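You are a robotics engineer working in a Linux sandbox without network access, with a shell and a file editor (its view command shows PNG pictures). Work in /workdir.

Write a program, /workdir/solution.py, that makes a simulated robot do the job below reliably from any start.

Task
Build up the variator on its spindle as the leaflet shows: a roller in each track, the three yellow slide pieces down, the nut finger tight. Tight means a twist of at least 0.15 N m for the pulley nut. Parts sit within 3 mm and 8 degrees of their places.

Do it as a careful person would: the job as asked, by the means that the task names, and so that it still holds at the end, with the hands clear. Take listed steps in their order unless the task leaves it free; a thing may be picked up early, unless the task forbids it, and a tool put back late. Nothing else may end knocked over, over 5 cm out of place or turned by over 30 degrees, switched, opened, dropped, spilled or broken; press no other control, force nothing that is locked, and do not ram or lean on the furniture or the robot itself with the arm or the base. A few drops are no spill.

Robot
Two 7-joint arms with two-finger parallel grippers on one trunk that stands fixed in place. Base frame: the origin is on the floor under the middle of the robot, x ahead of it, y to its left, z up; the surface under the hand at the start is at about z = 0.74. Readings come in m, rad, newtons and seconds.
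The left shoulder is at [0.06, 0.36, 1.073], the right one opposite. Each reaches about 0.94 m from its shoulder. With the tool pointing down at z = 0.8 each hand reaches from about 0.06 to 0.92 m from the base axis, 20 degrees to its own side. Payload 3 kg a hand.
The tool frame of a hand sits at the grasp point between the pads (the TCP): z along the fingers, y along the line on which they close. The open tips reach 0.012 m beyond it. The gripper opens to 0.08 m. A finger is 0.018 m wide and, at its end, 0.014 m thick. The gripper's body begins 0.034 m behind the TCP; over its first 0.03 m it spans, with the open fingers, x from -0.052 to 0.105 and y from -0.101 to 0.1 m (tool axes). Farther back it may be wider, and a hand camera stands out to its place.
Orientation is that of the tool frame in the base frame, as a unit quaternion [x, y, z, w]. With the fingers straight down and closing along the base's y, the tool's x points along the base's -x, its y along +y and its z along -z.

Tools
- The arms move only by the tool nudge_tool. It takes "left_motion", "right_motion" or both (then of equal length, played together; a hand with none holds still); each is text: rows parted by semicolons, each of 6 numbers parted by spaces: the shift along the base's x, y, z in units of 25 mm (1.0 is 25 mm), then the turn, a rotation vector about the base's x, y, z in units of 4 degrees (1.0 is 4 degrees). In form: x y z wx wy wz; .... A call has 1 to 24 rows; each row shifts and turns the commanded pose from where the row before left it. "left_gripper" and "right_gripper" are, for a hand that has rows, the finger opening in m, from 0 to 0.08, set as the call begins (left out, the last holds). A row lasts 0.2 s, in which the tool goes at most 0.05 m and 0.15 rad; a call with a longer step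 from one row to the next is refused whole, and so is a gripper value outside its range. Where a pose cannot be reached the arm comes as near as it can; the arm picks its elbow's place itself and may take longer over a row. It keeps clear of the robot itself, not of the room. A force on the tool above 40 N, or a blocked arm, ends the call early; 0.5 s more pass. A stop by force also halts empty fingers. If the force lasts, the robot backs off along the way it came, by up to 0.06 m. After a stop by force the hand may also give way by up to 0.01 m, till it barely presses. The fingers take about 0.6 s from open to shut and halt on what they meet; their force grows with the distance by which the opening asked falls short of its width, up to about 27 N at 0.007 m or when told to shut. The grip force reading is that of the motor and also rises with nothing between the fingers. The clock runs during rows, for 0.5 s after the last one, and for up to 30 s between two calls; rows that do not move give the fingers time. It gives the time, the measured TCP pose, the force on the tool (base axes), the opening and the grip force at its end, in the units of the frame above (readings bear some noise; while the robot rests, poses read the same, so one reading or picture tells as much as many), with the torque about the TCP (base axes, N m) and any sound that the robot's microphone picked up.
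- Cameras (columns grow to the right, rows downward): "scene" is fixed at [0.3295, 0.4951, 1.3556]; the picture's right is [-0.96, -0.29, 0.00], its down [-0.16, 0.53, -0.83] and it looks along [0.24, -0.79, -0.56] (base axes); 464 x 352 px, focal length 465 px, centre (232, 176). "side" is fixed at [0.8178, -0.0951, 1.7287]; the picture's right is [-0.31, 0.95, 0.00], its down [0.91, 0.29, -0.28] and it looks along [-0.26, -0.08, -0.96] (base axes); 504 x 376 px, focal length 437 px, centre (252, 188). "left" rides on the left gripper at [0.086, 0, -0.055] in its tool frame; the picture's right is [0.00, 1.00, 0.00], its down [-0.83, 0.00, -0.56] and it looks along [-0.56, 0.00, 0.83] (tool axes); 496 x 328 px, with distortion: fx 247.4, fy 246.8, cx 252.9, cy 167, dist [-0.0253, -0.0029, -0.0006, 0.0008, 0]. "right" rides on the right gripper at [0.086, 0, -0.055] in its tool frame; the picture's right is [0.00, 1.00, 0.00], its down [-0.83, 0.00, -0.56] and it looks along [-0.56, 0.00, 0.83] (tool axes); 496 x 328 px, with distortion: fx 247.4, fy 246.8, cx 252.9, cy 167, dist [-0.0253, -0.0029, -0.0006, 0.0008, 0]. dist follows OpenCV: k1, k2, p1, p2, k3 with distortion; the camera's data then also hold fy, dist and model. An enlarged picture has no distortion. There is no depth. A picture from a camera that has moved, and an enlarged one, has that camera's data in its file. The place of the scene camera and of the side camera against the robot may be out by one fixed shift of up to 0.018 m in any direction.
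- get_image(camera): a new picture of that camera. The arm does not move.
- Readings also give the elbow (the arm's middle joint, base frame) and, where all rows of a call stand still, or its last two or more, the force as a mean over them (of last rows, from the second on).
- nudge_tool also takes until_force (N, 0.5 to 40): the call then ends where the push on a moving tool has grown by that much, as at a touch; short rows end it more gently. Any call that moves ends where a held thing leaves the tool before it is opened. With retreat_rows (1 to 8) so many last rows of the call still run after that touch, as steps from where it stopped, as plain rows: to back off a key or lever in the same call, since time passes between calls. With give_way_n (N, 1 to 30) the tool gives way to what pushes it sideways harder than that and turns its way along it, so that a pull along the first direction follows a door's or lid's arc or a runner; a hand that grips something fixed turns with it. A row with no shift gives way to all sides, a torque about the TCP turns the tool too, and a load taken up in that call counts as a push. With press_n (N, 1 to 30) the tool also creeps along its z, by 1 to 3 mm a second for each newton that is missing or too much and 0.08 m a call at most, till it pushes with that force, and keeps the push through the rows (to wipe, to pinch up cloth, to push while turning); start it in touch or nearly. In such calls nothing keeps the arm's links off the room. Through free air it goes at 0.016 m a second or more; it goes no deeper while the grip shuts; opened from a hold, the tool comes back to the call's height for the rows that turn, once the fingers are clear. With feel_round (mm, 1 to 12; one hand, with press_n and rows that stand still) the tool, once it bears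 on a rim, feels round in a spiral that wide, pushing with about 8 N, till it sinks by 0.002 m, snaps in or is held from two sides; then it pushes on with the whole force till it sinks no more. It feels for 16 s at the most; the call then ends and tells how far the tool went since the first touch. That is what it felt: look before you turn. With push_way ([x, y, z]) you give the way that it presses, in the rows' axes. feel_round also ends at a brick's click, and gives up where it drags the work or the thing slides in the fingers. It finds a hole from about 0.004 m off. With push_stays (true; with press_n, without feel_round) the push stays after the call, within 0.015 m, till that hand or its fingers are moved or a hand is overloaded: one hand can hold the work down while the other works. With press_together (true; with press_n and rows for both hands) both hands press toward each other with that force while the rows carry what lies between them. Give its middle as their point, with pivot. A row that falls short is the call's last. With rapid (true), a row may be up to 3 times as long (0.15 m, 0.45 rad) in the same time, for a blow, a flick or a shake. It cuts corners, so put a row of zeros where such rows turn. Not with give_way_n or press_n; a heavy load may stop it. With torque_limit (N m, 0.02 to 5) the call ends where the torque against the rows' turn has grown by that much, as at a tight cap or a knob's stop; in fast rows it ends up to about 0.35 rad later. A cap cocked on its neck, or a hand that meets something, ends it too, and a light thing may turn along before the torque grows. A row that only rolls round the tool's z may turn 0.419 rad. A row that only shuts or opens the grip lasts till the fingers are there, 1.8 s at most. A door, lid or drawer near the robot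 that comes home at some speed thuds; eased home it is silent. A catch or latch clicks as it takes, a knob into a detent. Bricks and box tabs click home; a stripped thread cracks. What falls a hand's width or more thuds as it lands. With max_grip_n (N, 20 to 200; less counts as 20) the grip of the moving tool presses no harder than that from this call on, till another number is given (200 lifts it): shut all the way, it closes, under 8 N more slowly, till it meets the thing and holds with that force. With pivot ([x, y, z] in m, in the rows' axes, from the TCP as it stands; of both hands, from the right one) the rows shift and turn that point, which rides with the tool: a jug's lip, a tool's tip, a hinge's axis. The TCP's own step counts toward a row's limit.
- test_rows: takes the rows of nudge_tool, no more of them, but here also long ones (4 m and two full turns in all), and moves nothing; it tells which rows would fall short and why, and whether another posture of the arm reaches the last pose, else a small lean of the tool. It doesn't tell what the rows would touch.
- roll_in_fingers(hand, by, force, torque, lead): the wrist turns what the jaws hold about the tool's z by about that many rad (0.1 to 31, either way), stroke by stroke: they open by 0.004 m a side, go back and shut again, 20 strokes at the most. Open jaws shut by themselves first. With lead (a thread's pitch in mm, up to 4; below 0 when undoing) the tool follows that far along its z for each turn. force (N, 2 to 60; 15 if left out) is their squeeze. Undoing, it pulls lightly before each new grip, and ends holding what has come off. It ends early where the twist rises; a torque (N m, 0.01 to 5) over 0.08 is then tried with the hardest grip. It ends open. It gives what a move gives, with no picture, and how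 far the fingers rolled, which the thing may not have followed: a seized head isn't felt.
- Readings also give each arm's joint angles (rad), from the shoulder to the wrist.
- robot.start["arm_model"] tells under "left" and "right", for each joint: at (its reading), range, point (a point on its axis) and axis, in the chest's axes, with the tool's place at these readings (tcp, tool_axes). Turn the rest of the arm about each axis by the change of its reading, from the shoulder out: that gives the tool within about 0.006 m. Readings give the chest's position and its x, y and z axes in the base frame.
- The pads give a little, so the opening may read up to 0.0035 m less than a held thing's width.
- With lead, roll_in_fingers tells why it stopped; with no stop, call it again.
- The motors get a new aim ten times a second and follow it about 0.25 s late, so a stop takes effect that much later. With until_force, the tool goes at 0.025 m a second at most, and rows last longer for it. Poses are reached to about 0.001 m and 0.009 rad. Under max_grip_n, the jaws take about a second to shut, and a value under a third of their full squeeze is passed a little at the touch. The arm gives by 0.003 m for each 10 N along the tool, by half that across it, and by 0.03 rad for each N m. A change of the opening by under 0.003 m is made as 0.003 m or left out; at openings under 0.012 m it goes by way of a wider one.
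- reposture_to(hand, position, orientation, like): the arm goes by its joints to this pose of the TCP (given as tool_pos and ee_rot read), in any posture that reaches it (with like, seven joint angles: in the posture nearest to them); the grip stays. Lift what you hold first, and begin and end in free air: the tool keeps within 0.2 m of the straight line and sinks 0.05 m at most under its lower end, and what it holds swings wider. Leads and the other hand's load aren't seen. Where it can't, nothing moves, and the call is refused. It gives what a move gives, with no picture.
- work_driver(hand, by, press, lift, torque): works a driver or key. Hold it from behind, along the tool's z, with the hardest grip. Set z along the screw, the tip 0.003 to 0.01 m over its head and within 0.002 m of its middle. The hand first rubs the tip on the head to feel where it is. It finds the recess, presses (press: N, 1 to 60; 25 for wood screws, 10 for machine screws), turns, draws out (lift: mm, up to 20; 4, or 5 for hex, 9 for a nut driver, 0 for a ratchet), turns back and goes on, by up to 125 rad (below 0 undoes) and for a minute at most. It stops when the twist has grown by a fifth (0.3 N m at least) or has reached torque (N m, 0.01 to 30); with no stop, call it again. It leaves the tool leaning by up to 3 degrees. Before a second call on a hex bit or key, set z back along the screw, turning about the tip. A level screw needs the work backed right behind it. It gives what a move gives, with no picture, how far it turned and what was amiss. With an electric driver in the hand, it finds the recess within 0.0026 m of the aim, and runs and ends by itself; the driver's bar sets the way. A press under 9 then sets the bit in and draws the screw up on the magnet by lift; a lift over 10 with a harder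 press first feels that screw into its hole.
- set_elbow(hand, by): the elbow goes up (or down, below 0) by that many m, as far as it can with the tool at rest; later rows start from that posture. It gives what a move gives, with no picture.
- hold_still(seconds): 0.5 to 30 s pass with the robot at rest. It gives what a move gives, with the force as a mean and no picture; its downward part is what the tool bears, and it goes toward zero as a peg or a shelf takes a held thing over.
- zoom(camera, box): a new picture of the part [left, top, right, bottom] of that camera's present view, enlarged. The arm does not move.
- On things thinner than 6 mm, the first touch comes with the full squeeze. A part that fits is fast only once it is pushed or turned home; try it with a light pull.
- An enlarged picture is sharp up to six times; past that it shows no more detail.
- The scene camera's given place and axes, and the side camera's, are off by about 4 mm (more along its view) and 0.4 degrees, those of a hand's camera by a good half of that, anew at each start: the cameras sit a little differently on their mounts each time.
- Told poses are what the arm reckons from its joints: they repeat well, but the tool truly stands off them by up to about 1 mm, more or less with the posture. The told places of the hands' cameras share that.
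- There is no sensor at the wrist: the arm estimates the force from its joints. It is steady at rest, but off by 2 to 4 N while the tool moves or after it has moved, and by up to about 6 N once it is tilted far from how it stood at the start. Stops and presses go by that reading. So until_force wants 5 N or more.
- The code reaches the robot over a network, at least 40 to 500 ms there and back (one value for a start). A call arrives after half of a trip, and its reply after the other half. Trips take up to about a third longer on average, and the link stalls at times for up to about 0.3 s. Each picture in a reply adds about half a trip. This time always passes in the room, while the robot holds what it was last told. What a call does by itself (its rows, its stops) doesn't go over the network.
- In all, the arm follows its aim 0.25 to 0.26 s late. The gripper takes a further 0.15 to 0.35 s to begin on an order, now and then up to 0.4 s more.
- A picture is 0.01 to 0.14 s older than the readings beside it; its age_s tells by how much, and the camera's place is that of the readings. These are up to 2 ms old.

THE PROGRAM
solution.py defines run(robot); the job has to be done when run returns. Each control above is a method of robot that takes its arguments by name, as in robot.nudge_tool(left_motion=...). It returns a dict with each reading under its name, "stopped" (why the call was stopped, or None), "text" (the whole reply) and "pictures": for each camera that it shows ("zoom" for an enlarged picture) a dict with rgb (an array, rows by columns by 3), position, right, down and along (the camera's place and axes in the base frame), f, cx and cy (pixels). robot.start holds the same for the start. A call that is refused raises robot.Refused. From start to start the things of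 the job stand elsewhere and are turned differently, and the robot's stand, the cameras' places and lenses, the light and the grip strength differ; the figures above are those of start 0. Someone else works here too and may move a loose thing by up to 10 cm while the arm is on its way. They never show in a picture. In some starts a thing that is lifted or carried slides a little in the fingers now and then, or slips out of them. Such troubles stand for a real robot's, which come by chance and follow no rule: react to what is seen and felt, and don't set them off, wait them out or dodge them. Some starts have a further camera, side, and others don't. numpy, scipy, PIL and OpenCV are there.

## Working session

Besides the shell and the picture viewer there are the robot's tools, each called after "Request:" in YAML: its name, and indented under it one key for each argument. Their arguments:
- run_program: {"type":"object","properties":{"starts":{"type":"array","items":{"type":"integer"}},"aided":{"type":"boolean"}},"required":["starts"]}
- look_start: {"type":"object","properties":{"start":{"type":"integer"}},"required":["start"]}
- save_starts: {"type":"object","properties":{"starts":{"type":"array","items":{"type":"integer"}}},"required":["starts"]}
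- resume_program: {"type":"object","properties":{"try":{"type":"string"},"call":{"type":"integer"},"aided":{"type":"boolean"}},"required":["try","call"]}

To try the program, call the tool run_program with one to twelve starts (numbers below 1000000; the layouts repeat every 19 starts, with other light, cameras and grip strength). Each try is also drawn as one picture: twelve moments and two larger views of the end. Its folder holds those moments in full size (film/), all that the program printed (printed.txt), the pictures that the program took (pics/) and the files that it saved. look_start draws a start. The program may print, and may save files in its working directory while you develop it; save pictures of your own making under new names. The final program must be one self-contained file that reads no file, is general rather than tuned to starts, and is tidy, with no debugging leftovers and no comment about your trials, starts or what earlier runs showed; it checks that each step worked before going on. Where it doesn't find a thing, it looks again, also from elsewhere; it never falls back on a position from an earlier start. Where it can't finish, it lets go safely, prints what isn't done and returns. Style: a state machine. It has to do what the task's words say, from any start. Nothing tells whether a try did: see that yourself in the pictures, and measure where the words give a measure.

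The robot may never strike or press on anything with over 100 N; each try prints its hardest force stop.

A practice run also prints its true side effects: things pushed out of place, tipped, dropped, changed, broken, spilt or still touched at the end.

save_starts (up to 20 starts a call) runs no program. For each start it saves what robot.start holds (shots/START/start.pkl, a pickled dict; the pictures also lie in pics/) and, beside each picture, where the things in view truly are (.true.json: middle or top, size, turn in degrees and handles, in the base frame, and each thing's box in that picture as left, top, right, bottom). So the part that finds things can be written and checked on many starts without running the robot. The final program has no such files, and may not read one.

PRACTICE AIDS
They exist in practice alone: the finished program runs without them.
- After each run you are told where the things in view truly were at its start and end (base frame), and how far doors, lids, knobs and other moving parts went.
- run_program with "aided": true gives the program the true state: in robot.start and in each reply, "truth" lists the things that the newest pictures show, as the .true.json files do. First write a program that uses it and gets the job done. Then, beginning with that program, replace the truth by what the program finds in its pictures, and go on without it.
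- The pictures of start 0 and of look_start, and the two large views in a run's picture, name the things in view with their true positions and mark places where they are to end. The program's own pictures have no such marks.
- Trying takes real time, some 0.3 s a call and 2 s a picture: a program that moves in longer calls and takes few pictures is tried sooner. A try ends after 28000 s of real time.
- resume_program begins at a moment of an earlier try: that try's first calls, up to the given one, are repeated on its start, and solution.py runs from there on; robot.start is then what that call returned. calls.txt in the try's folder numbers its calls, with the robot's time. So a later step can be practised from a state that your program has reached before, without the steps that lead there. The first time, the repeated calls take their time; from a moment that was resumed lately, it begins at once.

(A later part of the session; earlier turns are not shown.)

```bash
cd /workdir/dev; cat p1_geometry.py p2_shapes.py
```

```text
"""Builds up a variator on its spindle with the right arm.

The hand camera is calibrated on the spindle, every part is found by matching its shape to the
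edges in enlarged pictures, and a state machine takes the parts through the leaflet's steps:
boss, sliding sheave, six rollers, ramp plate, three slide pieces, washer, nut.
"""
import itertools
from collections import namedtuple
from dataclasses import dataclass, field
from functools import cached_property

import cv2
import numpy as np
from scipy.spatial.transform import Rotation

MM = 0.001
DEG = np.pi / 180
UP = np.array([0.0, 0.0, 1.0])


# ---------------------------------------------------------------- geometry

def unit(v):
    v = np.asarray(v, float)
    return v / np.maximum(np.linalg.norm(v, axis=-1, keepdims=True), 1e-12)


def pose(position=(0, 0, 0), turn=(0, 0, 0)):
    """A 4 x 4 pose, or a stack of them, from positions and rotation vectors."""
    position, turn = np.broadcast_arrays(np.asarray(position, float), np.asarray(turn, float))
    T = np.tile(np.eye(4), position.shape[:-1] + (1, 1))
    T[..., :3, :3] = Rotation.from_rotvec(np.array(turn)).as_matrix()
    T[..., :3, 3] = position
    return T


def frame(position, axes):
    """A pose from a position and its three axes."""
    return pose(position, Rotation.from_matrix(np.array(axes, float).T).as_rotvec())


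def upright(x, y, z, yaw=0.0):
    return pose((x, y, z), (0, 0, yaw))


def inverse(T):
    return np.linalg.inv(T)


def carry(T, points):
    shift = T[:3, 3] if T.ndim == 2 else T[:, None, :3, 3]
    return np.asarray(points) @ np.swapaxes(T[..., :3, :3], -1, -2) + shift


def stepped(T, step):
    """T shifted by step[:3] and turned about its own origin by step[3:], in the outer axes."""
    moved = pose(T[:3, 3] + step[:3], step[3:])
    moved[:3, :3] = moved[:3, :3] @ T[:3, :3]
    return moved


def wrapped(angle, period=2 * np.pi):
    return (angle + period / 2) % period - period / 2


def yaw_of(T):
    return np.arctan2(T[..., 1, 0] - T[..., 0, 1], T[..., 0, 0] + T[..., 1, 1])


def tilt_of(T):
    return np.arccos(np.clip(T[..., 2, 2], -1, 1))


def difference(T, U):
    """The step that takes T to U."""
    turn = Rotation.from_matrix(U[..., :3, :3] @ np.swapaxes(T[..., :3, :3], -1, -2)).as_rotvec()
    return np.concatenate([U[..., :3, 3] - T[..., :3, 3], turn], axis=-1)


def apart(T, U):
    return np.linalg.norm(U[..., :3, 3] - T[..., :3, 3], axis=-1)


def turn_onto(a, b):
    """The least turn that takes the direction a to b, as a rotation vector."""
    axis = np.cross(a, b) + (1e-9, 0, 0)
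    return unit(axis) * np.arctan2(np.linalg.norm(axis), np.dot(a, b))


def raised(T, height):
    return pose(np.multiply.outer(height, UP)) @ T


def backed(T, distance):
    return T @ pose(np.multiply.outer(-distance, UP))


def ring(radius, z, count=48):
    a = np.arange(count) * 2 * np.pi / count
    return np.c_[radius * np.cos(a), radius * np.sin(a), np.full(count, float(z))]


def lathe(profile, count=48):
    return np.array([ring(r, z, count) for r, z in profile])


def capped(rings):
    rings = np.array(rings, float)
    ends = [np.broadcast_to(r.mean(0), r.shape)[None] for r in (rings[0], rings[-1])]
    return np.concatenate([ends[0], rings, ends[1]])


def rectangle(x0, x1, y0, y1, z):
    return [(x0, y0, z), (x1, y0, z), (x1, y1, z), (x0, y1, z)]


def block(x0, x1, y0, y1, z0, z1):
    return capped([rectangle(x0, x1, y0, y1, z0), rectangle(x0, x1, y0, y1, z1)])


def spun(solid, degrees):
    return carry(upright(0, 0, 0, np.radians(degrees)), solid)


class Shape:
    """A body made of lofts (stacks of rings, in mm), with the edges that a camera can see of it.

    Its paint, if it has one, shows on at least the share of it that cover gives.
    """

    def __init__(self, solids, spacing, paint=None, cover=1.0):
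        ends, normals, triangles = [], [], []
        for solid in solids:
            a = np.asarray(solid, float) * MM
            b = np.roll(a, -1, 1)
            n = unit(np.cross(b[1:] - a[:-1], a[1:] - b[:-1]))
            ends += [np.stack([a[1:-1], b[1:-1]], 2), np.stack([a[:-1], a[1:]], 2)]
            normals += [np.stack([n[:-1], n[1:]], 2), np.stack([np.roll(n, 1, 1), n], 2)]
            triangles += [np.stack([a[:-1], b[:-1], b[1:]], 2), np.stack([a[:-1], b[1:], a[1:]], 2)]
        ends = np.concatenate([e.reshape(-1, 2, 3) for e in ends])
        normals = np.concatenate([n.reshape(-1, 2, 3) for n in normals])
        triangles = np.concatenate([t.reshape(-1, 3, 3) for t in triangles])
        area = np.linalg.norm(np.cross(triangles[:, 1] - triangles[:, 0], triangles[:, 2] - triangles[:, 0]), axis=1)
        self.triangles = triangles[area > 1e-11]
        self.corners = np.unique(self.triangles.reshape(-1, 3).round(6), axis=0)
        self.middle = (self.corners.min(0) + self.corners.max(0)) / 2
        self.radius = np.linalg.norm(self.corners - self.middle, axis=1).max()
        run = ends[:, 1] - ends[:, 0]
        length = np.linalg.norm(run, axis=1)
        bend = np.sum(normals[:, 0] * normals[:, 1], axis=1)
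        real = (length > 1e-5) & (bend < 0.9999) & (np.linalg.norm(normals, axis=2).min(1) > 0.5)
        counts = np.where(real, np.maximum(1, np.round(length / (spacing * MM))), 0).astype(int)
        edge = np.repeat(np.arange(len(ends)), counts)
        share = (np.arange(len(edge)) - np.repeat(np.cumsum(counts) - counts, counts) + 0.5) / counts[edge]
        self.points = ends[edge, 0] + run[edge] * share[:, None]
        self.tangents = unit(run[edge])
        self.normals = normals[edge]
        self.crease = bend[edge] < 0.9
        self.paint, self.cover = paint, cover
        self.inside = None if paint is None else self.middle + 0.85 * (self.skin(5) - self.middle)

    def skin(self, spacing):
        """Points all over the surface, about spacing (mm) apart."""
        points = [self.corners]
        for triangle in self.triangles:
            count = int(2 * np.ptp(triangle, axis=0).max() / (spacing * MM)) + 1
            u, v = np.triu_indices(count + 1)
            points.append(np.c_[u, v - u, count - v] @ triangle / count)
        points = np.concatenate(points)
        return points[np.unique(np.round(points / (spacing * MM)), axis=0, return_index=True)[1]]

    def edges(self, T, eye):
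        """Indices of the edge points that the body itself does not hide from the eye."""
        facing = np.einsum('ijk,ik->ij', self.normals, self.points - carry(inverse(T), eye))
        index = np.flatnonzero((facing[:, 0] * facing[:, 1] < 0) | self.crease)
        return index[~self.hides(T, eye, carry(T, self.points[index]))]

    def hides(self, T, eye, points):
        """Which of the points lie behind the body, seen from the eye."""
        to_body = inverse(T)
        eye = carry(to_body, eye)
        rays = carry(to_body, points) - eye
        near = np.linalg.norm(np.cross(unit(rays), self.middle - eye), axis=1) < self.radius
        hidden = np.zeros(len(rays), bool)
        if near.any():
            hidden[near] = self.depth(eye, rays[near]) < 0.997
        return hidden

    def depth(self, eye, rays):
        """How far along each ray, in its own lengths, the body is first met."""
        a, b, c = (self.triangles - eye).transpose(1, 0, 2)
        sides = [np.cross(a, b), np.cross(b, c), np.cross(c, a)]
        volume = np.sum(a * sides[1], axis=1)
        u, v, w = [rays.astype(np.float32) @ (s * np.sign(volume)[:, None]).T.astype(np.float32) for s in sides]
        ray, face = np.nonzero((u > 0) & (v > 0) & (w > 0))
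        depth = np.full(len(rays), np.inf)
        np.minimum.at(depth, ray, np.abs(volume[face]) / (u[ray, face] + v[ray, face] + w[ray, face]))
        return depth


def tube(inner, outer, bottom, top, place=np.eye(4)):
    return place @ pose((bottom + top) / 2 * MM * UP), (top - bottom) / 2 * MM * UP, inner * MM, outer * MM


def brick(x0, x1, y0, y1, z0, z1, degrees=0):
    low, high = np.array([(x0, y0, z0), (x1, y1, z1)]) * MM
    return pose(turn=degrees * DEG * UP) @ pose((low + high) / 2), (high - low) / 2, 0, 0


class Hull:
    """Tubes and bricks that enclose a thing."""

    def __init__(self, *pieces):
        self.pieces = [(np.float32(inverse(place)), np.float32(half), inner, outer) for place, half, inner, outer in pieces]
        corners = [carry(place, np.array(list(itertools.product((-1, 1), repeat=3))) * (half + (outer, outer, 0)))
                   for place, half, _, outer in pieces]
        self.corners = np.concatenate(corners)

    def distance(self, points):
        """How far each point, given in the thing's own axes, is from it."""
        least = np.inf
        for to_piece, half, inner, outer in self.pieces:
            x, y, z = np.maximum(np.abs(carry(to_piece, points)) - half, 0).T
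            radius = np.hypot(x, y)
            least = np.minimum(least, np.hypot(np.maximum(np.maximum(radius - outer, inner - radius), 0), z))
        return least


# ---------------------------------------------------------------- the shapes of the things, in mm

def fixture_solids():
    profile = [(0, 19.5), (55, 19.5), (55, 22.5), (7, 31.5), (7, 71.5), (6, 74.5), (6, 89.5), (4.55, 91.5), (0, 91.5)]
    return [lathe(profile, 96), block(-49.7, 49.7, -49.7, 49.7, 0, 11.3)]


def boss_solids():
    return [lathe([(7.3, 0.85), (8.15, 0), (9.8, 0), (11.1, 1.3), (11.1, 28.8), (9.8, 30.1), (8.15, 30.1),
                   (7.3, 29.25), (7.3, 0.85)])]


def rib_solids():
    rib = capped([rectangle(43, 53, -2, 2, 12.5), rectangle(43, 53, -2, 2, 38), rectangle(44, 53, -1, 1, 40)])
    return [spun(rib, angle) for angle in (0, 120, 240)]


def sheave_solids():
    """The guide ribs stand at 0, 120 and 240 degrees, the roller tracks at 30 degrees from them."""
    solids = [lathe([(11.3, 0), (16, 0), (55, 10.5), (55, 30.2), (51.9, 30.2), (51.9, 11.5), (16, 11.5), (16, 28.2),
                     (15.4, 28.8), (11.3, 28.8), (11.3, 0)], 72)]
    ramp = capped([[(31, y, 11.5), (51.5, y, 11.5), (51.5, y, 29)] for y in (-7.6, 7.6)])
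    for angle in range(30, 390, 60):
        solids += [spun(solid, angle) for solid in
                   (block(16, 51, 7.6, 8.9, 11.5, 22.3), block(16, 51, -8.9, -7.6, 11.5, 22.3), ramp)]
    return solids + rib_solids()


def roller_solids():
    """The axis lies along y, through the origin."""
    tube = lathe([(3.5, -7.1), (8.35, -7.1), (9.15, -6.3), (9.15, 6.3), (8.35, 7.1), (3.5, 7.1), (3.5, -7.1)], 40)
    return [carry(pose(turn=(90 * DEG, 0, 0)), tube)]


def plate_solids():
    """The notches lie at 0, 120 and 240 degrees."""
    side = np.arcsin(6.5 / 51)
    third = [(38.7, -6.5, 0), (38.7, 6.5, 0)]
    third += [(51 * np.cos(a), 51 * np.sin(a), 0) for a in np.linspace(side, 120 * DEG - side, 24)]
    hub = [(14 * np.cos(a), 14 * np.sin(a), 0) for a in np.r_[-30, 30, np.linspace(31, 89, 24)] * DEG]
    outline, inner = (np.concatenate([spun(points, angle) for angle in (0, 120, 240)]) for points in (third, hub))
    up = 3 * UP
    return [np.array([inner, outline, outline + up, inner + up]),
            lathe([(15, 2), (15, 3), (15, 13.5), (14.5, 14), (7.8, 14), (7.3, 13.5), (7.3, 0)])]


def slide_solids():
    """The slot opens toward +x."""
    solids = [block(-7, -2.1, -8, 8, 6.3, 15),
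              capped([rectangle(-4, -2.1, -4.8, 4.8, 0), rectangle(-5.4, -2.1, -6.1, 6.1, 2),
                      rectangle(-5.4, -2.1, -6.1, 6.1, 6.3)])]
    for k in (1, -1):
        solids += [block(-2.1, 6.5, 2.4 * k, 8 * k, 6.3, 15),
                   capped([rectangle(-2.1, 6.5, 3.1 * k, 4.8 * k, 0), rectangle(-2.1, 6.5, 2.4 * k, 6.1 * k, 2),
                           rectangle(-2.1, 6.5, 2.4 * k, 6.1 * k, 6.3)])]
    return solids


def washer_solids():
    return [lathe([(6.3, 0), (14, 0), (14, 3), (6.3, 3), (6.3, 0)])]


def nut_solids():
    """Two of the flats face +y and -y."""
    corner = 19 / np.sqrt(3)
    return [lathe([(6, 0), (13, 0), (13, 1.2), (11.8, 2.1), (6, 2.1)]),
            np.array([ring(9, 2, 6), ring(corner, 2.1, 6), ring(corner, 12.4, 6), ring(9, 12.4, 6)]),
            lathe([(9.4, 12.4), (8.9, 13), (6, 13), (6, 0)])]


def pad_solids():
    """One fingertip in the tool's axes, its face at y = 0."""
    return [capped([rectangle(-8.8, 8.8, y0, y1, -7), rectangle(-8.8, 8.8, y0, y1, 8.1), rectangle(-4.5, 4.5, y0, y1, 11)])
            for y0, y1 in ((0, 9.3), (9.3, 14.3))]


def shank_solids():
    return [capped([rectangle(-9, 9, 8, 16, -7), rectangle(-11, 11, 19, 29, -25), rectangle(-11, 11, 12, 29, -38)])]


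def palm_solids():
    return [block(-22, 22, -104, 104, -60, -34), block(-32, 32, -104, 104, -105, -60),
            block(-54, -28, -19, 19, -86, -44), block(74, 114, -16, 16, -88, -48), block(32, 74, -12, 12, -100, -64)]


def wrist_solids():
    return [lathe([(0, -270), (58, -270), (58, -105), (0, -105)], 16)]


FIXTURE = Shape(fixture_solids(), 1.6)
RIBS = Shape(rib_solids(), 0.8)
FINGER = Shape([solid * (1.04, 1.02, 1.04) - (0, 0.2, 0) for solid in pad_solids() + shank_solids()], 2)
PALM = Shape(palm_solids(), 5)
TIP = 12.5 * MM
TIP_SKIN = Shape(pad_solids(), 2).skin(3.5) + (0, 0, TIP - 11 * MM)
FINGER_SKIN = np.concatenate([TIP_SKIN, Shape(shank_solids() + [block(-9, 9, 0, 14, -34, -7)], 2).skin(5)])
ARM_SKIN = np.concatenate([PALM.skin(7), Shape(wrist_solids(), 5).skin(30)])
FIXTURE_HULL = Hull(tube(0, 7, 0, 92), tube(0, 25, 0, 31.5), tube(0, 40, 19.5, 28), tube(0, 55, 19.5, 25),
                    brick(-50, 50, -50, 50, 0, 11.3), *(brick(52, 64, -6, 6, 0, 16, angle) for angle in range(45, 360, 90)))
SHEAVE_HULL = Hull(tube(0, 55, 0, 11.5), tube(0, 16, 0, 29), tube(52, 55, 0, 30.2),
                   *(brick(16, 51, -8.9, 8.9, 0, 22.3, angle) for angle in range(30, 360, 60)),
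                   *(brick(45, 51, -7.6, 7.6, 0, 29, angle) for angle in range(30, 360, 60)),
                   *(brick(43, 53, -2, 2, 0, 40, angle) for angle in range(0, 360, 120)))
VARIATOR_HULL = Hull(tube(0, 55, 19.5, 73))


def both_fingers(points, gap):
    side = points + (0, gap / 2, 0)
    return np.concatenate([side, side * (1, -1, 1)])


# ---------------------------------------------------------------- the kinds of parts

DOWN = pose(turn=(0, np.pi, 0))
MAT, GREY, GREEN, GOLD, WOOD, UNSEEN = range(6)
X, Y, Z = np.eye(3)
ALL_ROUND = ring(1, 0, 24)
Grip = namedtuple('Grip', 'centre axes width bite least', defaults=[1])


def pointing_down(position, yaw=0.0, pitch=0.0):
    """A tool pose; at yaw 0 the camera is on the robot's side, and a positive pitch lifts it."""
    return upright(*position, yaw) @ DOWN @ pose(turn=(0, pitch, 0))


@dataclass(eq=False)
class Kind:
    """What is known of one kind of part. Lengths are in mm and angles in degrees.

    grips: where the pads can take it, along which lines, and how far the tips go past that place,
        as a rule and at the least; it is fitted with the first one.
    seat: the radius and the height of its place, from the foot of the fixture.
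    entry, drop: how far above its place it begins to engage, and from how far it may be let go.
    period: the turn after which it looks the same; spin: the axis about which it is round.
    fallen: the directions that point up when it has fallen over.
    lean: how far it may lean on a rest; tipping: the tilt from which it still drops upright.
    """
    name: str
    shape: Shape
    hull: Hull
    grips: list
    seat: tuple
    entry: float
    drop: float
    count: int = 1
    period: float = 0
    spin: np.ndarray = None
    fallen: tuple = ()
    lean: float = 0
    tipping: float = 5

    def __post_init__(self):
        self.skin = self.shape.skin(5)

    def up(self, T):
        """The direction in it that points up when it is ready to be fitted."""
        if self.spin is Y:
            return unit(UP - T[..., 2:3, 1] * T[..., :3, 1] + 1e-6 * T[..., :3, 2])
        return T[..., :3, 2] * (np.where(T[..., 2:3, 2] < 0, -1, 1) if self.spin is Z else 1)

    def askew(self, T):
        return np.arccos(np.clip(self.up(T)[..., 2], -1, 1))

    def twist(self, T, seat):
        """By how much it is turned away from a seat that takes it one way only."""
        x, y, _ = T[:3, 1] @ seat[:3, :3]
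        return abs(wrapped(np.arctan2(x, y), self.period * DEG)) if self in (ROLLER, PLATE, SLIDE) else 0.0

    def plainest(self, T):
        """Among the poses in which a round part looks the same, the one with a level axis across it."""
        if self.spin is None:
            return T
        axis = T[:3, 1] if self.spin is Y else self.up(T)
        level = unit(np.cross(axis + 1e-6 * X, UP))
        axes = [level, axis, np.cross(level, axis)] if self.spin is Y else [np.cross(level, axis), level, axis]
        return frame(carry(T, self.shape.middle), axes) @ pose(-self.shape.middle)

    def standing(self, T, level):
        """The pose moved up or down till the part bears on this level."""
        return raised(T, level - carry(T, self.shape.corners)[:, 2].min())

    def turned(self, T, turn):
        middle = carry(T, self.shape.middle)
        return pose(middle, turn) @ pose(-middle) @ T

    def at_rest(self, T, level):
        """The nearest pose in which it lies still on this level."""
        ups = [self.up(T)] + [T[:3, :3] @ spun(unit(way), turn) for way in self.fallen for turn in range(0, 360, self.period or 360)]
        return self.standing(self.turned(T, turn_onto(max(ups, key=lambda up: up[2]), UP)), level)

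    def ways_to_lie(self, point, level):
        """Rough poses about a point, for all the ways in which it may lie on this level."""
        ready = [upright(0, 0, 0, yaw * DEG) for yaw in np.arange(0, self.period or 1, 12)]
        poses = ready + [pose(turn=self.lean * DEG * axis) @ T for T in ready for axis in ring(1, 0, 8) if self.lean]
        poses += [pose(turn=yaw * DEG * UP) @ pose(turn=turn_onto(unit(way), UP))
                  for way in self.fallen for yaw in (np.arange(0, 360, 15) if way is not self.spin else [0])]
        return [self.standing(pose(point - carry(T, self.shape.middle)) @ T, level) for T in poses]


BOSS = Kind('boss', Shape(boss_solids(), 0.8, GREY, 0.25), Hull(tube(0, 11, 0, 30)),
            [Grip((0, 0, 25), ALL_ROUND, 22, 5.5), Grip((0, 0, 5), [Y, -Y], 22, 5.5)],
            seat=(0, 30.2), entry=62, drop=8, spin=Z, fallen=(X,), tipping=23)
SHEAVE = Kind('sliding sheave', Shape(sheave_solids(), 1.5, GREY, 0.6), SHEAVE_HULL,
              [Grip((0, 0, 26.5), ALL_ROUND, 32, 3)], seat=(0, 30), entry=62, drop=4, period=120, lean=14)
ROLLER = Kind('roller', Shape(roller_solids(), 0.6, GREEN, 0.9), Hull(tube(0, 9.15, -7.1, 7.1, pose(turn=90 * DEG * X))),
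              [Grip((-2.3, 0, 0), [Y, -Y], 14, -2), Grip((0, 0, 0), [Y, -Y], 14, 4, -4.5), Grip((0, 0, 0), [X, -X], 18, 4),
               Grip((0, 0, 0), ALL_ROUND[:, (0, 2, 1)], 18, 3, -3)],
              seat=(28, 50), entry=14, drop=9.5, count=6, period=180, spin=Y, fallen=(Y, -Y), tipping=25)
PLATE = Kind('ramp plate', Shape(plate_solids(), 1.2, GREY, 0.7), Hull(tube(0, 51, 0, 2), tube(0, 15, 0, 14)),
             [Grip((0, 0, 10), ALL_ROUND, 30, 4)], seat=(0, 60.2), entry=32, drop=3, period=120, lean=7)
SLIDE = Kind('slide piece', Shape(slide_solids(), 0.6, GOLD, 0.9), Hull(brick(-7, 6.5, -8, 8, 0, 15)),
             [Grip((0, 0, 11.5), [Y, -Y], 16, 3.5), Grip((-0.25, 0, 11.5), [X, -X], 13.5, 3.5), Grip((0, 0, 7.5), [Z, -Z], 15, 4)],
             seat=(44.9, 57), entry=14, drop=2.5, count=3, period=360, fallen=(X, -X, Y, -Y, -Z), tipping=23)
WASHER = Kind('washer', Shape(washer_solids(), 0.6, GREY, 0.6), Hull(tube(0, 14, 0, 3)),
              [Grip((0, 0, 1.5), ALL_ROUND, 28, 4, 0.5)], seat=(0, 74), entry=18, drop=8, spin=Z, lean=28, tipping=30)
NUT = Kind('nut', Shape(nut_solids(), 0.6, GOLD, 0.65), Hull(tube(0, 11, 0, 13), tube(0, 13, 0, 2)),
           [Grip((0, 0, 7.5), ALL_ROUND[2::4], 19, 3.5), Grip((0, 0, 1), ALL_ROUND, 26, 4, 2)],
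           seat=(0, 77), entry=15, drop=10.5, period=60,
           fallen=(-Z, (0, 0.96, -0.28)), tipping=48)
STEPS = [BOSS, SHEAVE, ROLLER, PLATE, SLIDE, WASHER, NUT]


@dataclass(eq=False)
class Part:
    kind: Kind
    pose: np.ndarray
    seated: bool = False
    on_table: bool = True
    score: float = 1.0
    missed: list = field(default_factory=list)
    rechecks: int = 0

    @property
    def middle(self):
        return carry(self.pose, self.kind.shape.middle)
```

```bash
cd /workdir/dev; cat p3_seeing.py
```

```text
# ---------------------------------------------------------------- seeing

Fit = namedtuple('Fit', 'pose score')
HEADINGS = 8
SURE = 0.28
BEYOND_DOUBT = 0.4
PLAIN = 0.45
TINTS = [(MAT, (0, 0)), (GREY, (-0.18, -0.12)), (GREEN, (0.42, 0.28)), (GOLD, (-0.35, 0.72)), (GOLD, (-0.24, 0.26)),
         (WOOD, (-0.40, 0.18))]


class View:
    """A picture with the pose of its camera."""

    def __init__(self, picture, mount_error, mat_tint=None):
        self.rgb = np.asarray(picture['rgb'])
        self.height, self.width = self.rgb.shape[:2]
        self.told = frame(picture['position'], [picture['right'], picture['down'], picture['along']])
        self.focal = np.array([picture['f'], picture.get('fy', picture['f'])], float)
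        self.centre = np.array([picture['cx'], picture['cy']], float) - 0.5
        self.dist = np.array(picture.get('dist', np.zeros(5)), float)
        exposure = 100 / max(np.median(self.rgb), 30)
        self.smooth = cv2.GaussianBlur(16 * np.sqrt(self.rgb.astype(np.float32) * np.float32(exposure) + 6), (0, 0), 0.9)
        self.grain = float(np.median(np.linalg.norm(self.smooth[1:] - self.smooth[:-1], axis=2)))
        self.mat_tint = mat_tint
        self.screens = []
        self.correct(mount_error)

    def correct(self, mount_error):
        self.T = self.told @ mount_error
        self.eye = self.T[:3, 3]

    def project(self, points):
        p = (np.asarray(points, float) - self.eye) @ self.T[:3, :3]
        z = np.maximum(p[..., 2], 1e-3)
        x, y = p[..., 0] / z, p[..., 1] / z
        if self.dist.any():
            k1, k2, p1, p2, k3 = self.dist[:5]
            r2 = np.minimum(x * x + y * y, 2.5)
            gain = 1 + r2 * (k1 + r2 * (k2 + r2 * k3))
            x, y = (x * gain + 2 * p1 * x * y + p2 * (r2 + 2 * x * x),
                    y * gain + 2 * p2 * x * y + p1 * (r2 + 2 * y * y))
        return np.stack([x, y], -1) * self.focal + self.centre

    def rays(self, pixels):
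        xy = (np.asarray(pixels, float).reshape(-1, 2) - self.centre) / self.focal
        if self.dist.any():
            xy = cv2.undistortPoints(xy[:, None], np.eye(3), self.dist)[:, 0]
        return np.c_[xy, np.ones(len(xy))] @ self.T[:3, :3].T

    def on_level(self, pixels, z):
        rays = self.rays(pixels)
        return self.eye + rays * ((z - self.eye[2]) / rays[:, 2])[:, None]

    def pixels_per_m(self, point):
        return self.focal[0] / ((point - self.eye) @ self.T[:3, 2])

    def inside(self, pixels, margin=2):
        return np.all((pixels >= margin) & (pixels <= np.array([self.width, self.height]) - 1 - margin), axis=-1)

    @staticmethod
    def sample(image, pixels):
        grid = np.asarray(pixels, np.float32)
        return cv2.remap(image, grid[..., 0], grid[..., 1], cv2.INTER_LINEAR, borderMode=cv2.BORDER_REPLICATE)

    def tint(self):
        """The colour without its brightness: the logarithms of green over red and of green over blue."""
        light = np.log(cv2.GaussianBlur(self.rgb.astype(np.float32), (0, 0), 1.2) + 8)
        return light[..., 1:2] - light[..., ::2]

    @cached_property
    def paints(self):
        """For each pixel, the paint whose tint is nearest, given how the mat looks in this light."""
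        names, tints = zip(*TINTS)
        misses = self.tint()[:, :, None] - np.float32(np.add(tints, self.mat_tint))
        return np.uint8(names)[np.argmin(np.sum(misses ** 2, axis=3), axis=2)]

    def trust(self, slope):
        """From 0 to 1: how surely a slope of the picture's colour is an edge."""
        excess = np.maximum(slope - self.grain - 0.3, 0)
        return excess / (excess + 2.0)

    def shows(self, points):
        """Which of the points are in the picture and behind none of its screens."""
        shown = self.inside(self.project(points), 3)
        for shape, place in self.screens:
            shown[shown] = ~shape.hides(place, self.eye, points[shown])
        return shown

    def outline(self, shape, T):
        """The shape's edge points in sight: their places, their pixels and their normals in the picture."""
        index = shape.edges(T, self.eye)
        index = index[self.shows(carry(T, shape.points[index]))]
        points = carry(T, shape.points[index])
        pixels = self.project(points)
        along = unit(self.project(points + 1e-4 * shape.tangents[index] @ T[:3, :3].T) - pixels)
        return points, pixels, np.c_[-along[:, 1], along[:, 0]]

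    def share_in_sight(self, shape, T):
        return np.mean(self.shows(carry(T, shape.points[shape.edges(T, self.eye)])))

    def drawn_toward(self, shape, T, expected, most):
        """T moved along the line of sight, on which one picture says little, toward the pose that was expected."""
        middle = carry(T, shape.middle)
        ray = unit(middle - self.eye)
        return pose(ray * np.clip((carry(expected, shape.middle) - middle) @ ray, -most, most)) @ T

    def find_edges(self, pixels, normal, reach):
        """Along each normal: the offset to the picture's edge, and the trust in that edge."""
        if not len(pixels):
            return np.zeros(0), np.zeros(0)
        along = np.c_[normal[:, 1], -normal[:, 0]]
        steps = np.arange(-reach - 1.5, reach + 1.6, 0.5)
        line = pixels[:, None] + steps[None, :, None] * normal[:, None]
        profile = sum(self.sample(self.smooth, line + k * along[:, None]) for k in (-2, -1, 0, 1, 2)) / 5
        slope = np.linalg.norm(profile[:, 2:] - profile[:, :-2], axis=2)
        left, mid, right = slope[:, :-2], slope[:, 1:-1], slope[:, 2:]
        offsets = steps[2:-2]
        merit = np.where((mid >= left) & (mid > right), self.trust(mid), 0)
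        best = np.argmax(merit * np.exp(-0.5 * (offsets / reach) ** 2), axis=1)
        pick = np.arange(len(best)), best
        fine = 0.25 * (left[pick] - right[pick]) / np.minimum(left[pick] - 2 * mid[pick] + right[pick], -1e-6)
        return offsets[best] + np.clip(fine, -0.5, 0.5), merit[pick]

    @cached_property
    def headings(self):
        """Half-size maps of the evidence for an edge, one for each direction of its normal."""
        gx, gy = (cv2.Sobel(self.smooth, cv2.CV_32F, *order) / 8 for order in ((1, 0), (0, 1)))
        maps = []
        for angle in np.arange(HEADINGS) * np.pi / HEADINGS:
            c, s = np.float32(np.cos(angle)), np.float32(np.sin(angle))
            across, along = np.linalg.norm(gx * c + gy * s, axis=2), np.linalg.norm(gy * c - gx * s, axis=2)
            evidence = self.trust(across) * across ** 2 / (across ** 2 + 4 * along ** 2 + 1e-6)
            maps.append(cv2.GaussianBlur(evidence, (0, 0), 1.5)[::2, ::2])
        return np.array(maps)

    def painted(self, shape, T):
        """From 0 to 1: how fully the picture has the shape's paint where the pose puts it."""
        if shape.paint is None:
            return 1.0
        points = carry(T, shape.inside[::1 + len(shape.inside) // 200])
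        columns, rows = np.round(self.project(points[self.shows(points)])).astype(int).T
        return min(1.0, np.sum(self.paints[rows, columns] == shape.paint) / max(len(rows), 8) / shape.cover)


def slide_over(view, shape, T, radius):
    """The best match among all level shifts of a pose up to radius."""
    _, pixels, normal = view.outline(shape, T)
    if len(pixels) < 20:
        return Fit(T, 0.0)
    keep = slice(None, None, 1 + len(pixels) // 250)
    heading = np.round(np.arctan2(normal[keep, 1], normal[keep, 0]) / np.pi * HEADINGS).astype(int) % HEADINGS
    middle = carry(T, shape.middle)
    span = int(radius * view.pixels_per_m(middle) / 2) + 1
    padded = np.pad(view.headings, ((0, 0), (span, span + 1), (span, span + 1)))
    total = np.zeros((2 * span + 1, 2 * span + 1), np.float32)
    for k, (u, v) in zip(heading, np.round(pixels[keep] / 2).astype(int)):
        total += padded[k, v:v + 2 * span + 1, u:u + 2 * span + 1]
    row, column = np.unravel_index(np.argmax(total), total.shape)
    moved = view.on_level(view.project(middle) + 2 * (np.array([column, row]) - span), middle[2])[0]
    T = pose(moved - middle) @ T
    return Fit(T, float(total[row, column]) / len(heading) * view.painted(shape, T))


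def robust_step(jacobian, residual, weight, scale, prior, offset):
    """A least-squares step that lets stray edges go and keeps near the prior (given as inverse spreads)."""
    step = np.zeros(jacobian.shape[1])
    for _ in range(5):
        w = weight / (1 + ((residual - jacobian @ step) / scale) ** 2) / scale ** 2
        step = np.linalg.solve(jacobian.T @ (jacobian * w[:, None]) + prior.T @ prior,
                               jacobian.T @ (w * residual) - prior.T @ prior @ offset)
    return step


def edge_terms(view, shape, T, reach, pivot):
    """How the shape's edges miss the picture's, and how a shift and a turn about pivot would move them."""
    points, pixels, normal = view.outline(shape, T)
    offset, trust = view.find_edges(pixels, normal, reach)
    gradient = np.stack([np.sum((view.project(points + 1e-5 * axis) - pixels) * normal, axis=1) / 1e-5
                         for axis in np.eye(3)], axis=1)
    jacobian = np.c_[gradient, np.cross(points - pivot, gradient)]
    return jacobian, offset, trust * min(1, 80 / max(len(points), 1))


def agreement(view, shape, T):
    """From 0 to 1: how well the picture shows the shape's edges and paint where they should be."""
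    _, pixels, normal = view.outline(shape, T)
    if len(pixels) < 20:
        return 0.0
    offset, trust = view.find_edges(pixels, normal, 3)
    width = max(0.9, 0.16 * MM * view.pixels_per_m(T[:3, 3]))
    return float(np.mean(trust * np.exp(-0.5 * (offset / width) ** 2))) * view.painted(shape, T)


def refine(views, shape, T, slack, axes=np.eye(3), spin=None):
    """Fits the shape's edges to the pictures; slack gives the spreads (mm, degrees) of the start pose in axes."""
    spread = np.array(slack, float) * (MM, MM, MM, DEG, DEG, DEG)
    prior = np.kron(np.eye(2), axes.T) / spread[:, None]
    if spin is not None:
        prior = np.vstack([prior, np.r_[0, 0, 0, T[:3, :3] @ spin] / (0.01 * DEG)])
    total = np.zeros(6)
    for reach in (10, 7, 5, 4, 3, 2):
        pivot = carry(T, shape.middle)
        terms = [edge_terms(view, shape, T, reach, pivot) for view in views]
        jacobian, offset, weight = (np.concatenate(column) for column in zip(*terms))
        step = robust_step(jacobian, offset, weight, reach / 4, prior, total)
        total += step
        T = pose(pivot + step[:3], step[3:]) @ pose(-pivot) @ T
    return Fit(T, float(np.mean([agreement(view, shape, T) for view in views])))


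def best_fit(view, shape, poses, radius, slack, axes=np.eye(3), spin=None, tries=3):
    """Slides each pose over the picture and refines the most promising ones."""
    rough = sorted((slide_over(view, shape, T, radius) for T in poses), key=lambda fit: -fit.score)
    fits = [refine([view], shape, fit.pose, slack, axes, spin) for fit in rough[:tries]]
    return max(fits, key=lambda fit: fit.score)


FREE = (6, 6, 6, 10, 10, 10)
LEVEL = (6, 6, 0.01, 0.01, 0.01, 10)
TURNING = (0.01, 0.01, 0.01, 0.01, 0.01, 3)


def recognise(view, kind, point, level, table, radius, known=()):
    """The best fit of a kind of part about a point, and whether it lies plainly on the table."""
    rough = sorted((slide_over(view, kind.shape, T, radius) for T in kind.ways_to_lie(point, level) + list(known)),
                   key=lambda fit: -fit.score)
    results = []
    for fit in rough[:6 if kind.fallen or kind.lean else 3]:
        fit = refine([view], kind.shape, fit.pose, FREE, spin=kind.spin)
        results.append((fit, False))
        lying = kind.at_rest(fit.pose, table)
        middle, height = carry(fit.pose, kind.shape.middle), carry(lying, kind.shape.middle)[2]
        if abs(middle[2] - height) < 0.04 * np.linalg.norm(middle - view.eye):
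            lying = pose(view.on_level(view.project(middle), height)[0] - carry(lying, kind.shape.middle)) @ lying
            results.append((refine([view], kind.shape, lying, LEVEL, spin=kind.spin), True))
    return max(results, key=lambda result: result[0].score * (1.2 if result[1] else 1))


def calibrate(views, fixture):
    """The fixture's pose and the hand camera's true seat, but for a height that is common to both."""
    prior = np.diag(1 / np.array([4 * MM] * 3 + [0.5 * DEG] * 3 + [20 * MM] * 3 + [5 * DEG]))
    total, mount_error = np.zeros(10), np.eye(4)
    for reach in (24, 16, 10, 6, 4, 3, 2, 2):
        rows = []
        for view in views:
            view.correct(mount_error)
            jacobian, offset, weight = edge_terms(view, FIXTURE, fixture, reach, view.eye)
            by_yaw = jacobian[:, 5] + np.cross(view.eye - fixture[:3, 3], jacobian[:, :3])[:, 2]
            rows.append((np.c_[-jacobian @ np.kron(np.eye(2), view.T[:3, :3]), jacobian[:, :3], by_yaw], offset, weight))
        jacobian, offset, weight = (np.concatenate(column) for column in zip(*rows))
        step = robust_step(jacobian, offset, weight, reach / 4, prior, total)
        total += step
        mount_error = mount_error @ pose(step[:3], step[3:6])
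        fixture = stepped(fixture, np.r_[step[6:9], 0, 0, step[9]])
    return Fit(fixture, min(agreement(view, FIXTURE, fixture) for view in views)), mount_error


def camera_lift(view, gap):
    """How far the camera has to be raised for the black pads to end where the picture shows, or None."""
    ends = np.array([(side * 8.8, y, z) for side, z in ((1, 8.1), (-1, -7)) for y in range(2, 9)]) * MM
    lifts = np.arange(-20, 20, 0.1) * MM
    outside, inside = (view.sample(view.smooth, view.project(carry(raised(view.tool, -lifts), both_fingers(points, gap))))
                       for points in (ends * (1.025, 1, 1.025), ends * (0.975, 1, 0.975)))
    contrast = np.mean(outside - inside, axis=(1, 2))
    return lifts[np.argmax(contrast)] if contrast.max() > 20 else None
```

```bash
cd /workdir/dev; cat p5_bench.py
```

```text
# ---------------------------------------------------------------- the bench

Board = namedtuple('Board', 'pose half_width')
BOARD_LEAN = 33 * DEG
BOARD_HEIGHT = 0.28
LITTER_HEIGHT = 10 * MM
SPINDLE_HEIGHT = 88 * MM
BERTH = 3 * MM
BRINK = 10 * MM
FAR = 15 * MM


def disc(radius):
    return cv2.getStructuringElement(cv2.MORPH_ELLIPSE, (2 * radius + 1, 2 * radius + 1))


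def distance_to(mask):
    return cv2.distanceTransform(np.uint8(~mask), cv2.DIST_L2, 5) * MM


class Bench:
    """The fixture, the parts and what else stands about; its maps have cells of 1 mm, with rows along y."""
    CELLS = (660, 840)

    def __init__(self, fixture):
        self.fixture = fixture
        self.table = fixture[2, 3]
        self.corner = np.r_[fixture[:2, 3] - (0.32, 0.42), self.table]
        self.parts, self.forgotten = [], []
        self.boards = []
        self.wall = -np.inf
        self.top = np.ones(self.CELLS[::-1], bool)
        self.litter = np.ones(self.CELLS[::-1])
        self.free = self.litter

    def places(self, cells):
        cells = np.asarray(cells, float)
        return self.corner + np.concatenate([cells, 0 * cells[..., :1]], axis=-1) * MM

    def read(self, chart, points):
        cells = np.clip(np.round((points[..., :2] - self.corner[:2]) / MM).astype(int), 0, np.subtract(self.CELLS, 1))
        return chart[cells[..., 1], cells[..., 0]]

    def chart(self, views):
        """The paints in these pictures, laid out on the table."""
        chart = np.full(self.CELLS[::-1], UNSEEN, np.uint8)
        for view in views:
            lens = np.array([[view.focal[0], 0, view.centre[0]], [0, view.focal[1], view.centre[1]], [0, 0, 1]])
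            to_pixels = lens @ view.T[:3, :3].T @ np.c_[MM * X, MM * Y, self.corner - view.eye]
            piece = cv2.warpPerspective(view.paints, to_pixels, self.CELLS, borderValue=UNSEEN,
                                        flags=cv2.INTER_NEAREST | cv2.WARP_INVERSE_MAP)
            chart = np.where(piece == UNSEEN, chart, piece)
        return chart

    def shadow(self, eye, points, margin=3):
        """The cells that a thing with these corners hides from the eye."""
        rays = points - eye
        cells = ((eye + rays * ((self.table - eye[2]) / rays[:, 2:]))[:, :2] - self.corner[:2]) / MM
        mask = np.zeros(self.CELLS[::-1], np.uint8)
        cv2.fillConvexPoly(mask, cv2.convexHull(np.int32(np.round(cells))), 1)
        return cv2.dilate(mask, disc(margin)) > 0

    def explained(self, eye):
        """For each paint, the cells in which the things known so far show it to the eye."""
        beyond = distance_to(~self.top) < BRINK
        for board in self.boards:
            face = [(height * np.tan(BOARD_LEAN), side * board.half_width, height) for height in (0, 0.15) for side in (-1, 1)]
            beyond = beyond | self.shadow(eye, carry(board.pose, face))
        cells = {GREY: beyond.copy(), GREEN: beyond.copy(), GOLD: beyond.copy()}
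        shaft = np.linalg.norm(FIXTURE.corners[:, :2], axis=1) < 10 * MM
        base = FIXTURE.corners[:, 2] < 15 * MM
        for which in (shaft, base, ~shaft & ~base):
            cells[GREY] |= self.shadow(eye, carry(self.fixture, FIXTURE.corners[which]))
        for part in self.parts:
            corners = part.kind.shape.corners
            cells[GREY] |= self.shadow(eye, carry(part.pose, corners))
            core = self.shadow(eye, carry(part.pose, corners[np.linalg.norm(corners[:, :2], axis=1) < 17 * MM]))
            if part.kind is ROLLER:
                cells[GREEN] |= core
            if part.kind in (SHEAVE, SLIDE, NUT) or part.kind is ROLLER and not part.seated:
                cells[GOLD] |= core
        return cells

    def patches(self, chart, eye):
        """The patches of paint that nothing known explains: their places and the kinds they may be, big ones first."""
        left = {paint: np.uint8((chart == paint) & ~cells) for paint, cells in self.explained(eye).items()}
        width = distance_to(cv2.morphologyEx(left[GREY] | left[GOLD], cv2.MORPH_CLOSE, disc(9)) == 0)
        while width.max() > 28 * MM:
            cell = np.unravel_index(np.argmax(width), width.shape)[::-1]
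            yield self.places(cell), (SHEAVE, PLATE)
            cv2.circle(width, tuple(map(int, cell)), 70, 0, -1)
        for paint, kinds in ((GREEN, (ROLLER,)), (GOLD, (SLIDE, NUT)), (GREY, (BOSS, WASHER))):
            mask = cv2.morphologyEx(left[paint], cv2.MORPH_OPEN, disc(2 if paint == GOLD else 1))
            _, _, sizes, middles = cv2.connectedComponentsWithStats(cv2.morphologyEx(mask, cv2.MORPH_CLOSE, disc(3)))
            for area, middle in sorted(zip(sizes[:, cv2.CC_STAT_AREA], middles), key=lambda patch: -patch[0]):
                if 50 < area < 1800:
                    yield self.places(middle), kinds
        if self.seated(PLATE):
            for ray in carry(self.fixture, ring(34 * MM, self.deck - self.table, 8)) - eye:
                yield eye + ray * (self.table - eye[2]) / ray[2], (WASHER,)

    def outline_table(self, charts):
        """Finds the top of the table, the wall beside it and the feet of the leaflets that stand on it."""
        bare = cv2.morphologyEx(np.uint8(np.any([chart == MAT for chart in charts], axis=0)), cv2.MORPH_OPEN, disc(4))
        _, labels, sizes, _ = cv2.connectedComponentsWithStats(bare)
        bare = (bare > 0) & (sizes[labels, cv2.CC_STAT_AREA] > 5000)
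        rows, columns = np.nonzero(bare)
        self.wall = self.corner[1] + np.percentile(rows, 0.2) * MM
        top = np.zeros(bare.shape, np.uint8)
        cv2.fillConvexPoly(top, cv2.convexHull(np.int32(np.c_[columns, rows])), 1)
        rows = np.unique(rows)
        ends = self.places(np.c_[bare.shape[1] - np.argmax(bare[rows, ::-1], axis=1), rows])
        seen = np.any([chart != UNSEEN for chart in charts], axis=0)
        ends = ends[(ends[:, 0] > self.fixture[0, 3] + 0.08) & self.read(seen, ends + 10 * MM * X)]
        self.boards, open_ends = [], np.ones(len(ends), bool)
        while len(self.boards) < 3 and open_ends.sum() > 50:
            board, on_it = self.straightest(ends, open_ends)
            if on_it.sum() < 50:
                break
            self.boards.append(board)
            open_ends &= ~on_it
            foot = carry(board.pose, rectangle(0, 0.3, -board.half_width, board.half_width, 0))
            cv2.fillConvexPoly(top, np.int32((foot - self.corner)[:, :2] / MM), 0)
        self.top = top > 0

    @staticmethod
    def straightest(ends, open_ends):
        """The longest straight stretch among the far ends of the mat that no mat shows behind."""
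        best = (None, np.zeros(len(ends), bool))
        for yaw in np.arange(-25, 25.1, 0.5) * DEG:
            depth = ends[:, 0] * np.cos(yaw) + ends[:, 1] * np.sin(yaw)
            bins = np.round(depth[open_ends] / (2 * MM))
            values, counts = np.unique(bins, return_counts=True)
            foot = np.mean(depth[open_ends][np.abs(bins - values[np.argmax(counts)]) <= 1])
            near = open_ends & (np.abs(depth - foot) < 2 * MM)
            stretch = np.cumsum(depth > foot + 6 * MM)
            near &= stretch == np.argmax(np.bincount(stretch, near))
            if near.sum() > best[1].sum():
                first, last = ends[near][[0, -1]]
                best = Board(upright(*(first + last) / 2, yaw), np.linalg.norm(last - first) / 2), near
        return best

    def note_litter(self, sights):
        """Maps the low things that are no parts, and how far each cell is from them and from the table's edge."""
        charts = [chart for chart, _ in sights]
        bare = np.any([chart == MAT for chart in charts], axis=0)
        other = np.any([(chart == WOOD) | (chart != UNSEEN) & ~self.explained(eye)[GREY] for chart, eye in sights], axis=0)
        litter = cv2.morphologyEx(np.uint8(other & ~bare & self.top), cv2.MORPH_OPEN, disc(2)) > 0
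        seen = np.any([chart != UNSEEN for chart in charts], axis=0)
        self.litter = distance_to(litter)
        self.free = distance_to(litter | ~self.top | ~seen)

    def seated(self, kind):
        return [part for part in self.parts if part.seated and part.kind is kind]

    def loose(self, kind=None):
        return [part for part in self.parts if not part.seated and kind in (None, part.kind)]

    def missing(self, kind):
        return sum(part.kind is kind and (part.seated or part.score > BEYOND_DOUBT) for part in self.parts) < kind.count

    def possible(self, part):
        """Whether a part can be there: over the table, and not run through by the spindle."""
        points = carry(part.pose, part.kind.skin)
        pierced = (self.off_spindle(points) < 3 * MM) & (points[:, 2] < self.table + SPINDLE_HEIGHT)
        return not pierced.any() and self.read(distance_to(~self.top), part.middle) >= BRINK

    def forget(self, parts):
        self.forgotten += parts
        self.parts = [part for part in self.parts if part not in parts]

    def add(self, part):
        """Notes a part, with what has failed on it before; of two in one place, or one too many, the less sure one goes."""
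        for former in self.forgotten:
            if former.kind is part.kind and np.linalg.norm(former.middle - part.middle) < 5 * MM:
                part.missed, part.rechecks = former.missed, former.rechecks
        part.score *= 0.85 ** len(part.missed)
        twins = [other for other in self.parts if (other.kind is part.kind or not other.seated)
                 and np.linalg.norm(other.middle - part.middle) < 12 * MM]
        if part.score < SURE / 2 or any(twin.seated or twin.score >= part.score for twin in twins):
            return
        self.parts = [other for other in self.parts if other not in twins] + [part]
        if len(self.loose(part.kind) + self.seated(part.kind)) > part.kind.count:
            self.parts.remove(min(self.loose(part.kind), key=lambda other: other.score))

    def due(self):
        """The kind of part that the leaflet asks for next, or None."""
        return next((kind for kind in STEPS if len(self.seated(kind)) < kind.count), None)

    def off_spindle(self, point):
        return np.linalg.norm(point[..., :2] - self.fixture[:2, 3], axis=-1)

    def on_variator(self, part):
        return not part.on_table and self.off_spindle(part.middle) < 55 * MM

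    @property
    def deck(self):
        """The height on which a thing comes to lie that falls on the variator as it is now."""
        return self.table + (64.5 if self.seated(PLATE) else 47 if self.seated(SHEAVE) else 25) * MM

    def levels(self, eye, place):
        """The heights on which a thing may lie that the eye sees in front of this place on the table."""
        over_deck = eye + (place - eye) * (self.deck + 8 * MM - eye[2]) / (place[2] - eye[2])
        return [self.table] + [self.deck] * bool(self.off_spindle(over_deck) < 60 * MM)

    def floor(self, part):
        """The height down to which the fingertips can go beside a part."""
        return self.table + (PLATE.seat[1] + 3) * MM * bool(self.seated(PLATE) and self.on_variator(part))

    def seats(self, kind):
        """The poses in which a part of this kind would sit right; the leaflet has one guide rib toward the robot."""
        sheave = self.seated(SHEAVE)
        centre = sheave[0].pose if sheave and kind.seat[0] else self.fixture
        first = (yaw_of(sheave[0].pose) if sheave else np.pi) + (30 * DEG if kind is ROLLER else 0)
        count = {ROLLER: 6, SHEAVE: 3, PLATE: 3, SLIDE: 3}.get(kind, 12)
        return np.array([upright(*centre[:2, 3], self.fixture[2, 3] + kind.seat[1] * MM, first + 2 * np.pi * k / count)
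                         @ pose(kind.seat[0] * MM * X) for k in range(count)])

    def free_seats(self, part):
        others = [other for other in self.parts if other.kind is part.kind and other is not part]
        seats = self.seats(part.kind)
        return seats[[all(np.linalg.norm(seat[:2, 3] - other.pose[:2, 3]) > 12 * MM for other in others) for seat in seats]]

    def own_seat(self, part):
        """The seat that is nearest to a part."""
        seats = self.seats(part.kind)
        return seats[np.argmin(np.linalg.norm(seats[:, :3, 3] - part.pose[:3, 3], axis=1))]

    def nearly_seated(self, part):
        kind, seat = part.kind, self.own_seat(part)
        miss = part.middle - carry(seat, kind.shape.middle)
        turned = max(kind.askew(part.pose), kind.twist(part.pose, seat))
        return np.linalg.norm(miss[:2]) < 6 * MM and abs(miss[2]) < 14 * MM and turned < 25 * DEG

    def hulls(self, parts):
        return [(FIXTURE_HULL, self.fixture)] + [(part.kind.hull, part.pose) for part in parts]

    def obstacles(self, without=None):
        return self.hulls([part for part in self.parts if part is not without])

    def obstacles_at_its_turn(self, part):
        """What will stand about when this part is due, with the variator as high as it gets."""
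        later = STEPS[STEPS.index(part.kind):]
        others = [other for other in self.loose() if other is not part and other.kind in later]
        return self.hulls(others) + [(VARIATOR_HULL, self.fixture)] * (later[0] not in (BOSS, SHEAVE))

    def clearance(self, points, hulls, far=FAR):
        """For each set of points in a stack: its least distance from the hulls, the leaflets and the wall, up to far."""
        points = np.float32(points)
        x, y, z = np.ascontiguousarray(np.moveaxis(points, -1, 0))
        least = np.minimum(y - np.float32(self.wall + BERTH), far)
        for board in self.boards:
            depth, side, height = np.moveaxis(carry(np.float32(inverse(board.pose)), points), -1, 0)
            ahead = height * np.float32(np.sin(BOARD_LEAN)) - depth * np.float32(np.cos(BOARD_LEAN)) - BERTH
            outside = [ahead, np.abs(side) - np.float32(board.half_width), height - BOARD_HEIGHT]
            least = np.minimum(least, np.linalg.norm(np.maximum(outside, 0), axis=0))
        for hull, place in hulls:
            corners = np.float32(carry(place, hull.corners))
            low, high = corners.min(0) - far, corners.max(0) + far
            near = (z < high[2]) & (x > low[0]) & (x < high[0]) & (y > low[1]) & (y < high[1])
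            if near.any():
                least[near] = np.minimum(least[near], hull.distance(carry(np.float32(inverse(place)), points[near])))
        return least.min(axis=-1)

    def litter_clearance(self, points):
        above = np.maximum(points[..., 2] - self.table - LITTER_HEIGHT, 0)
        return np.hypot(self.read(self.litter, points), above).min(axis=-1)
```

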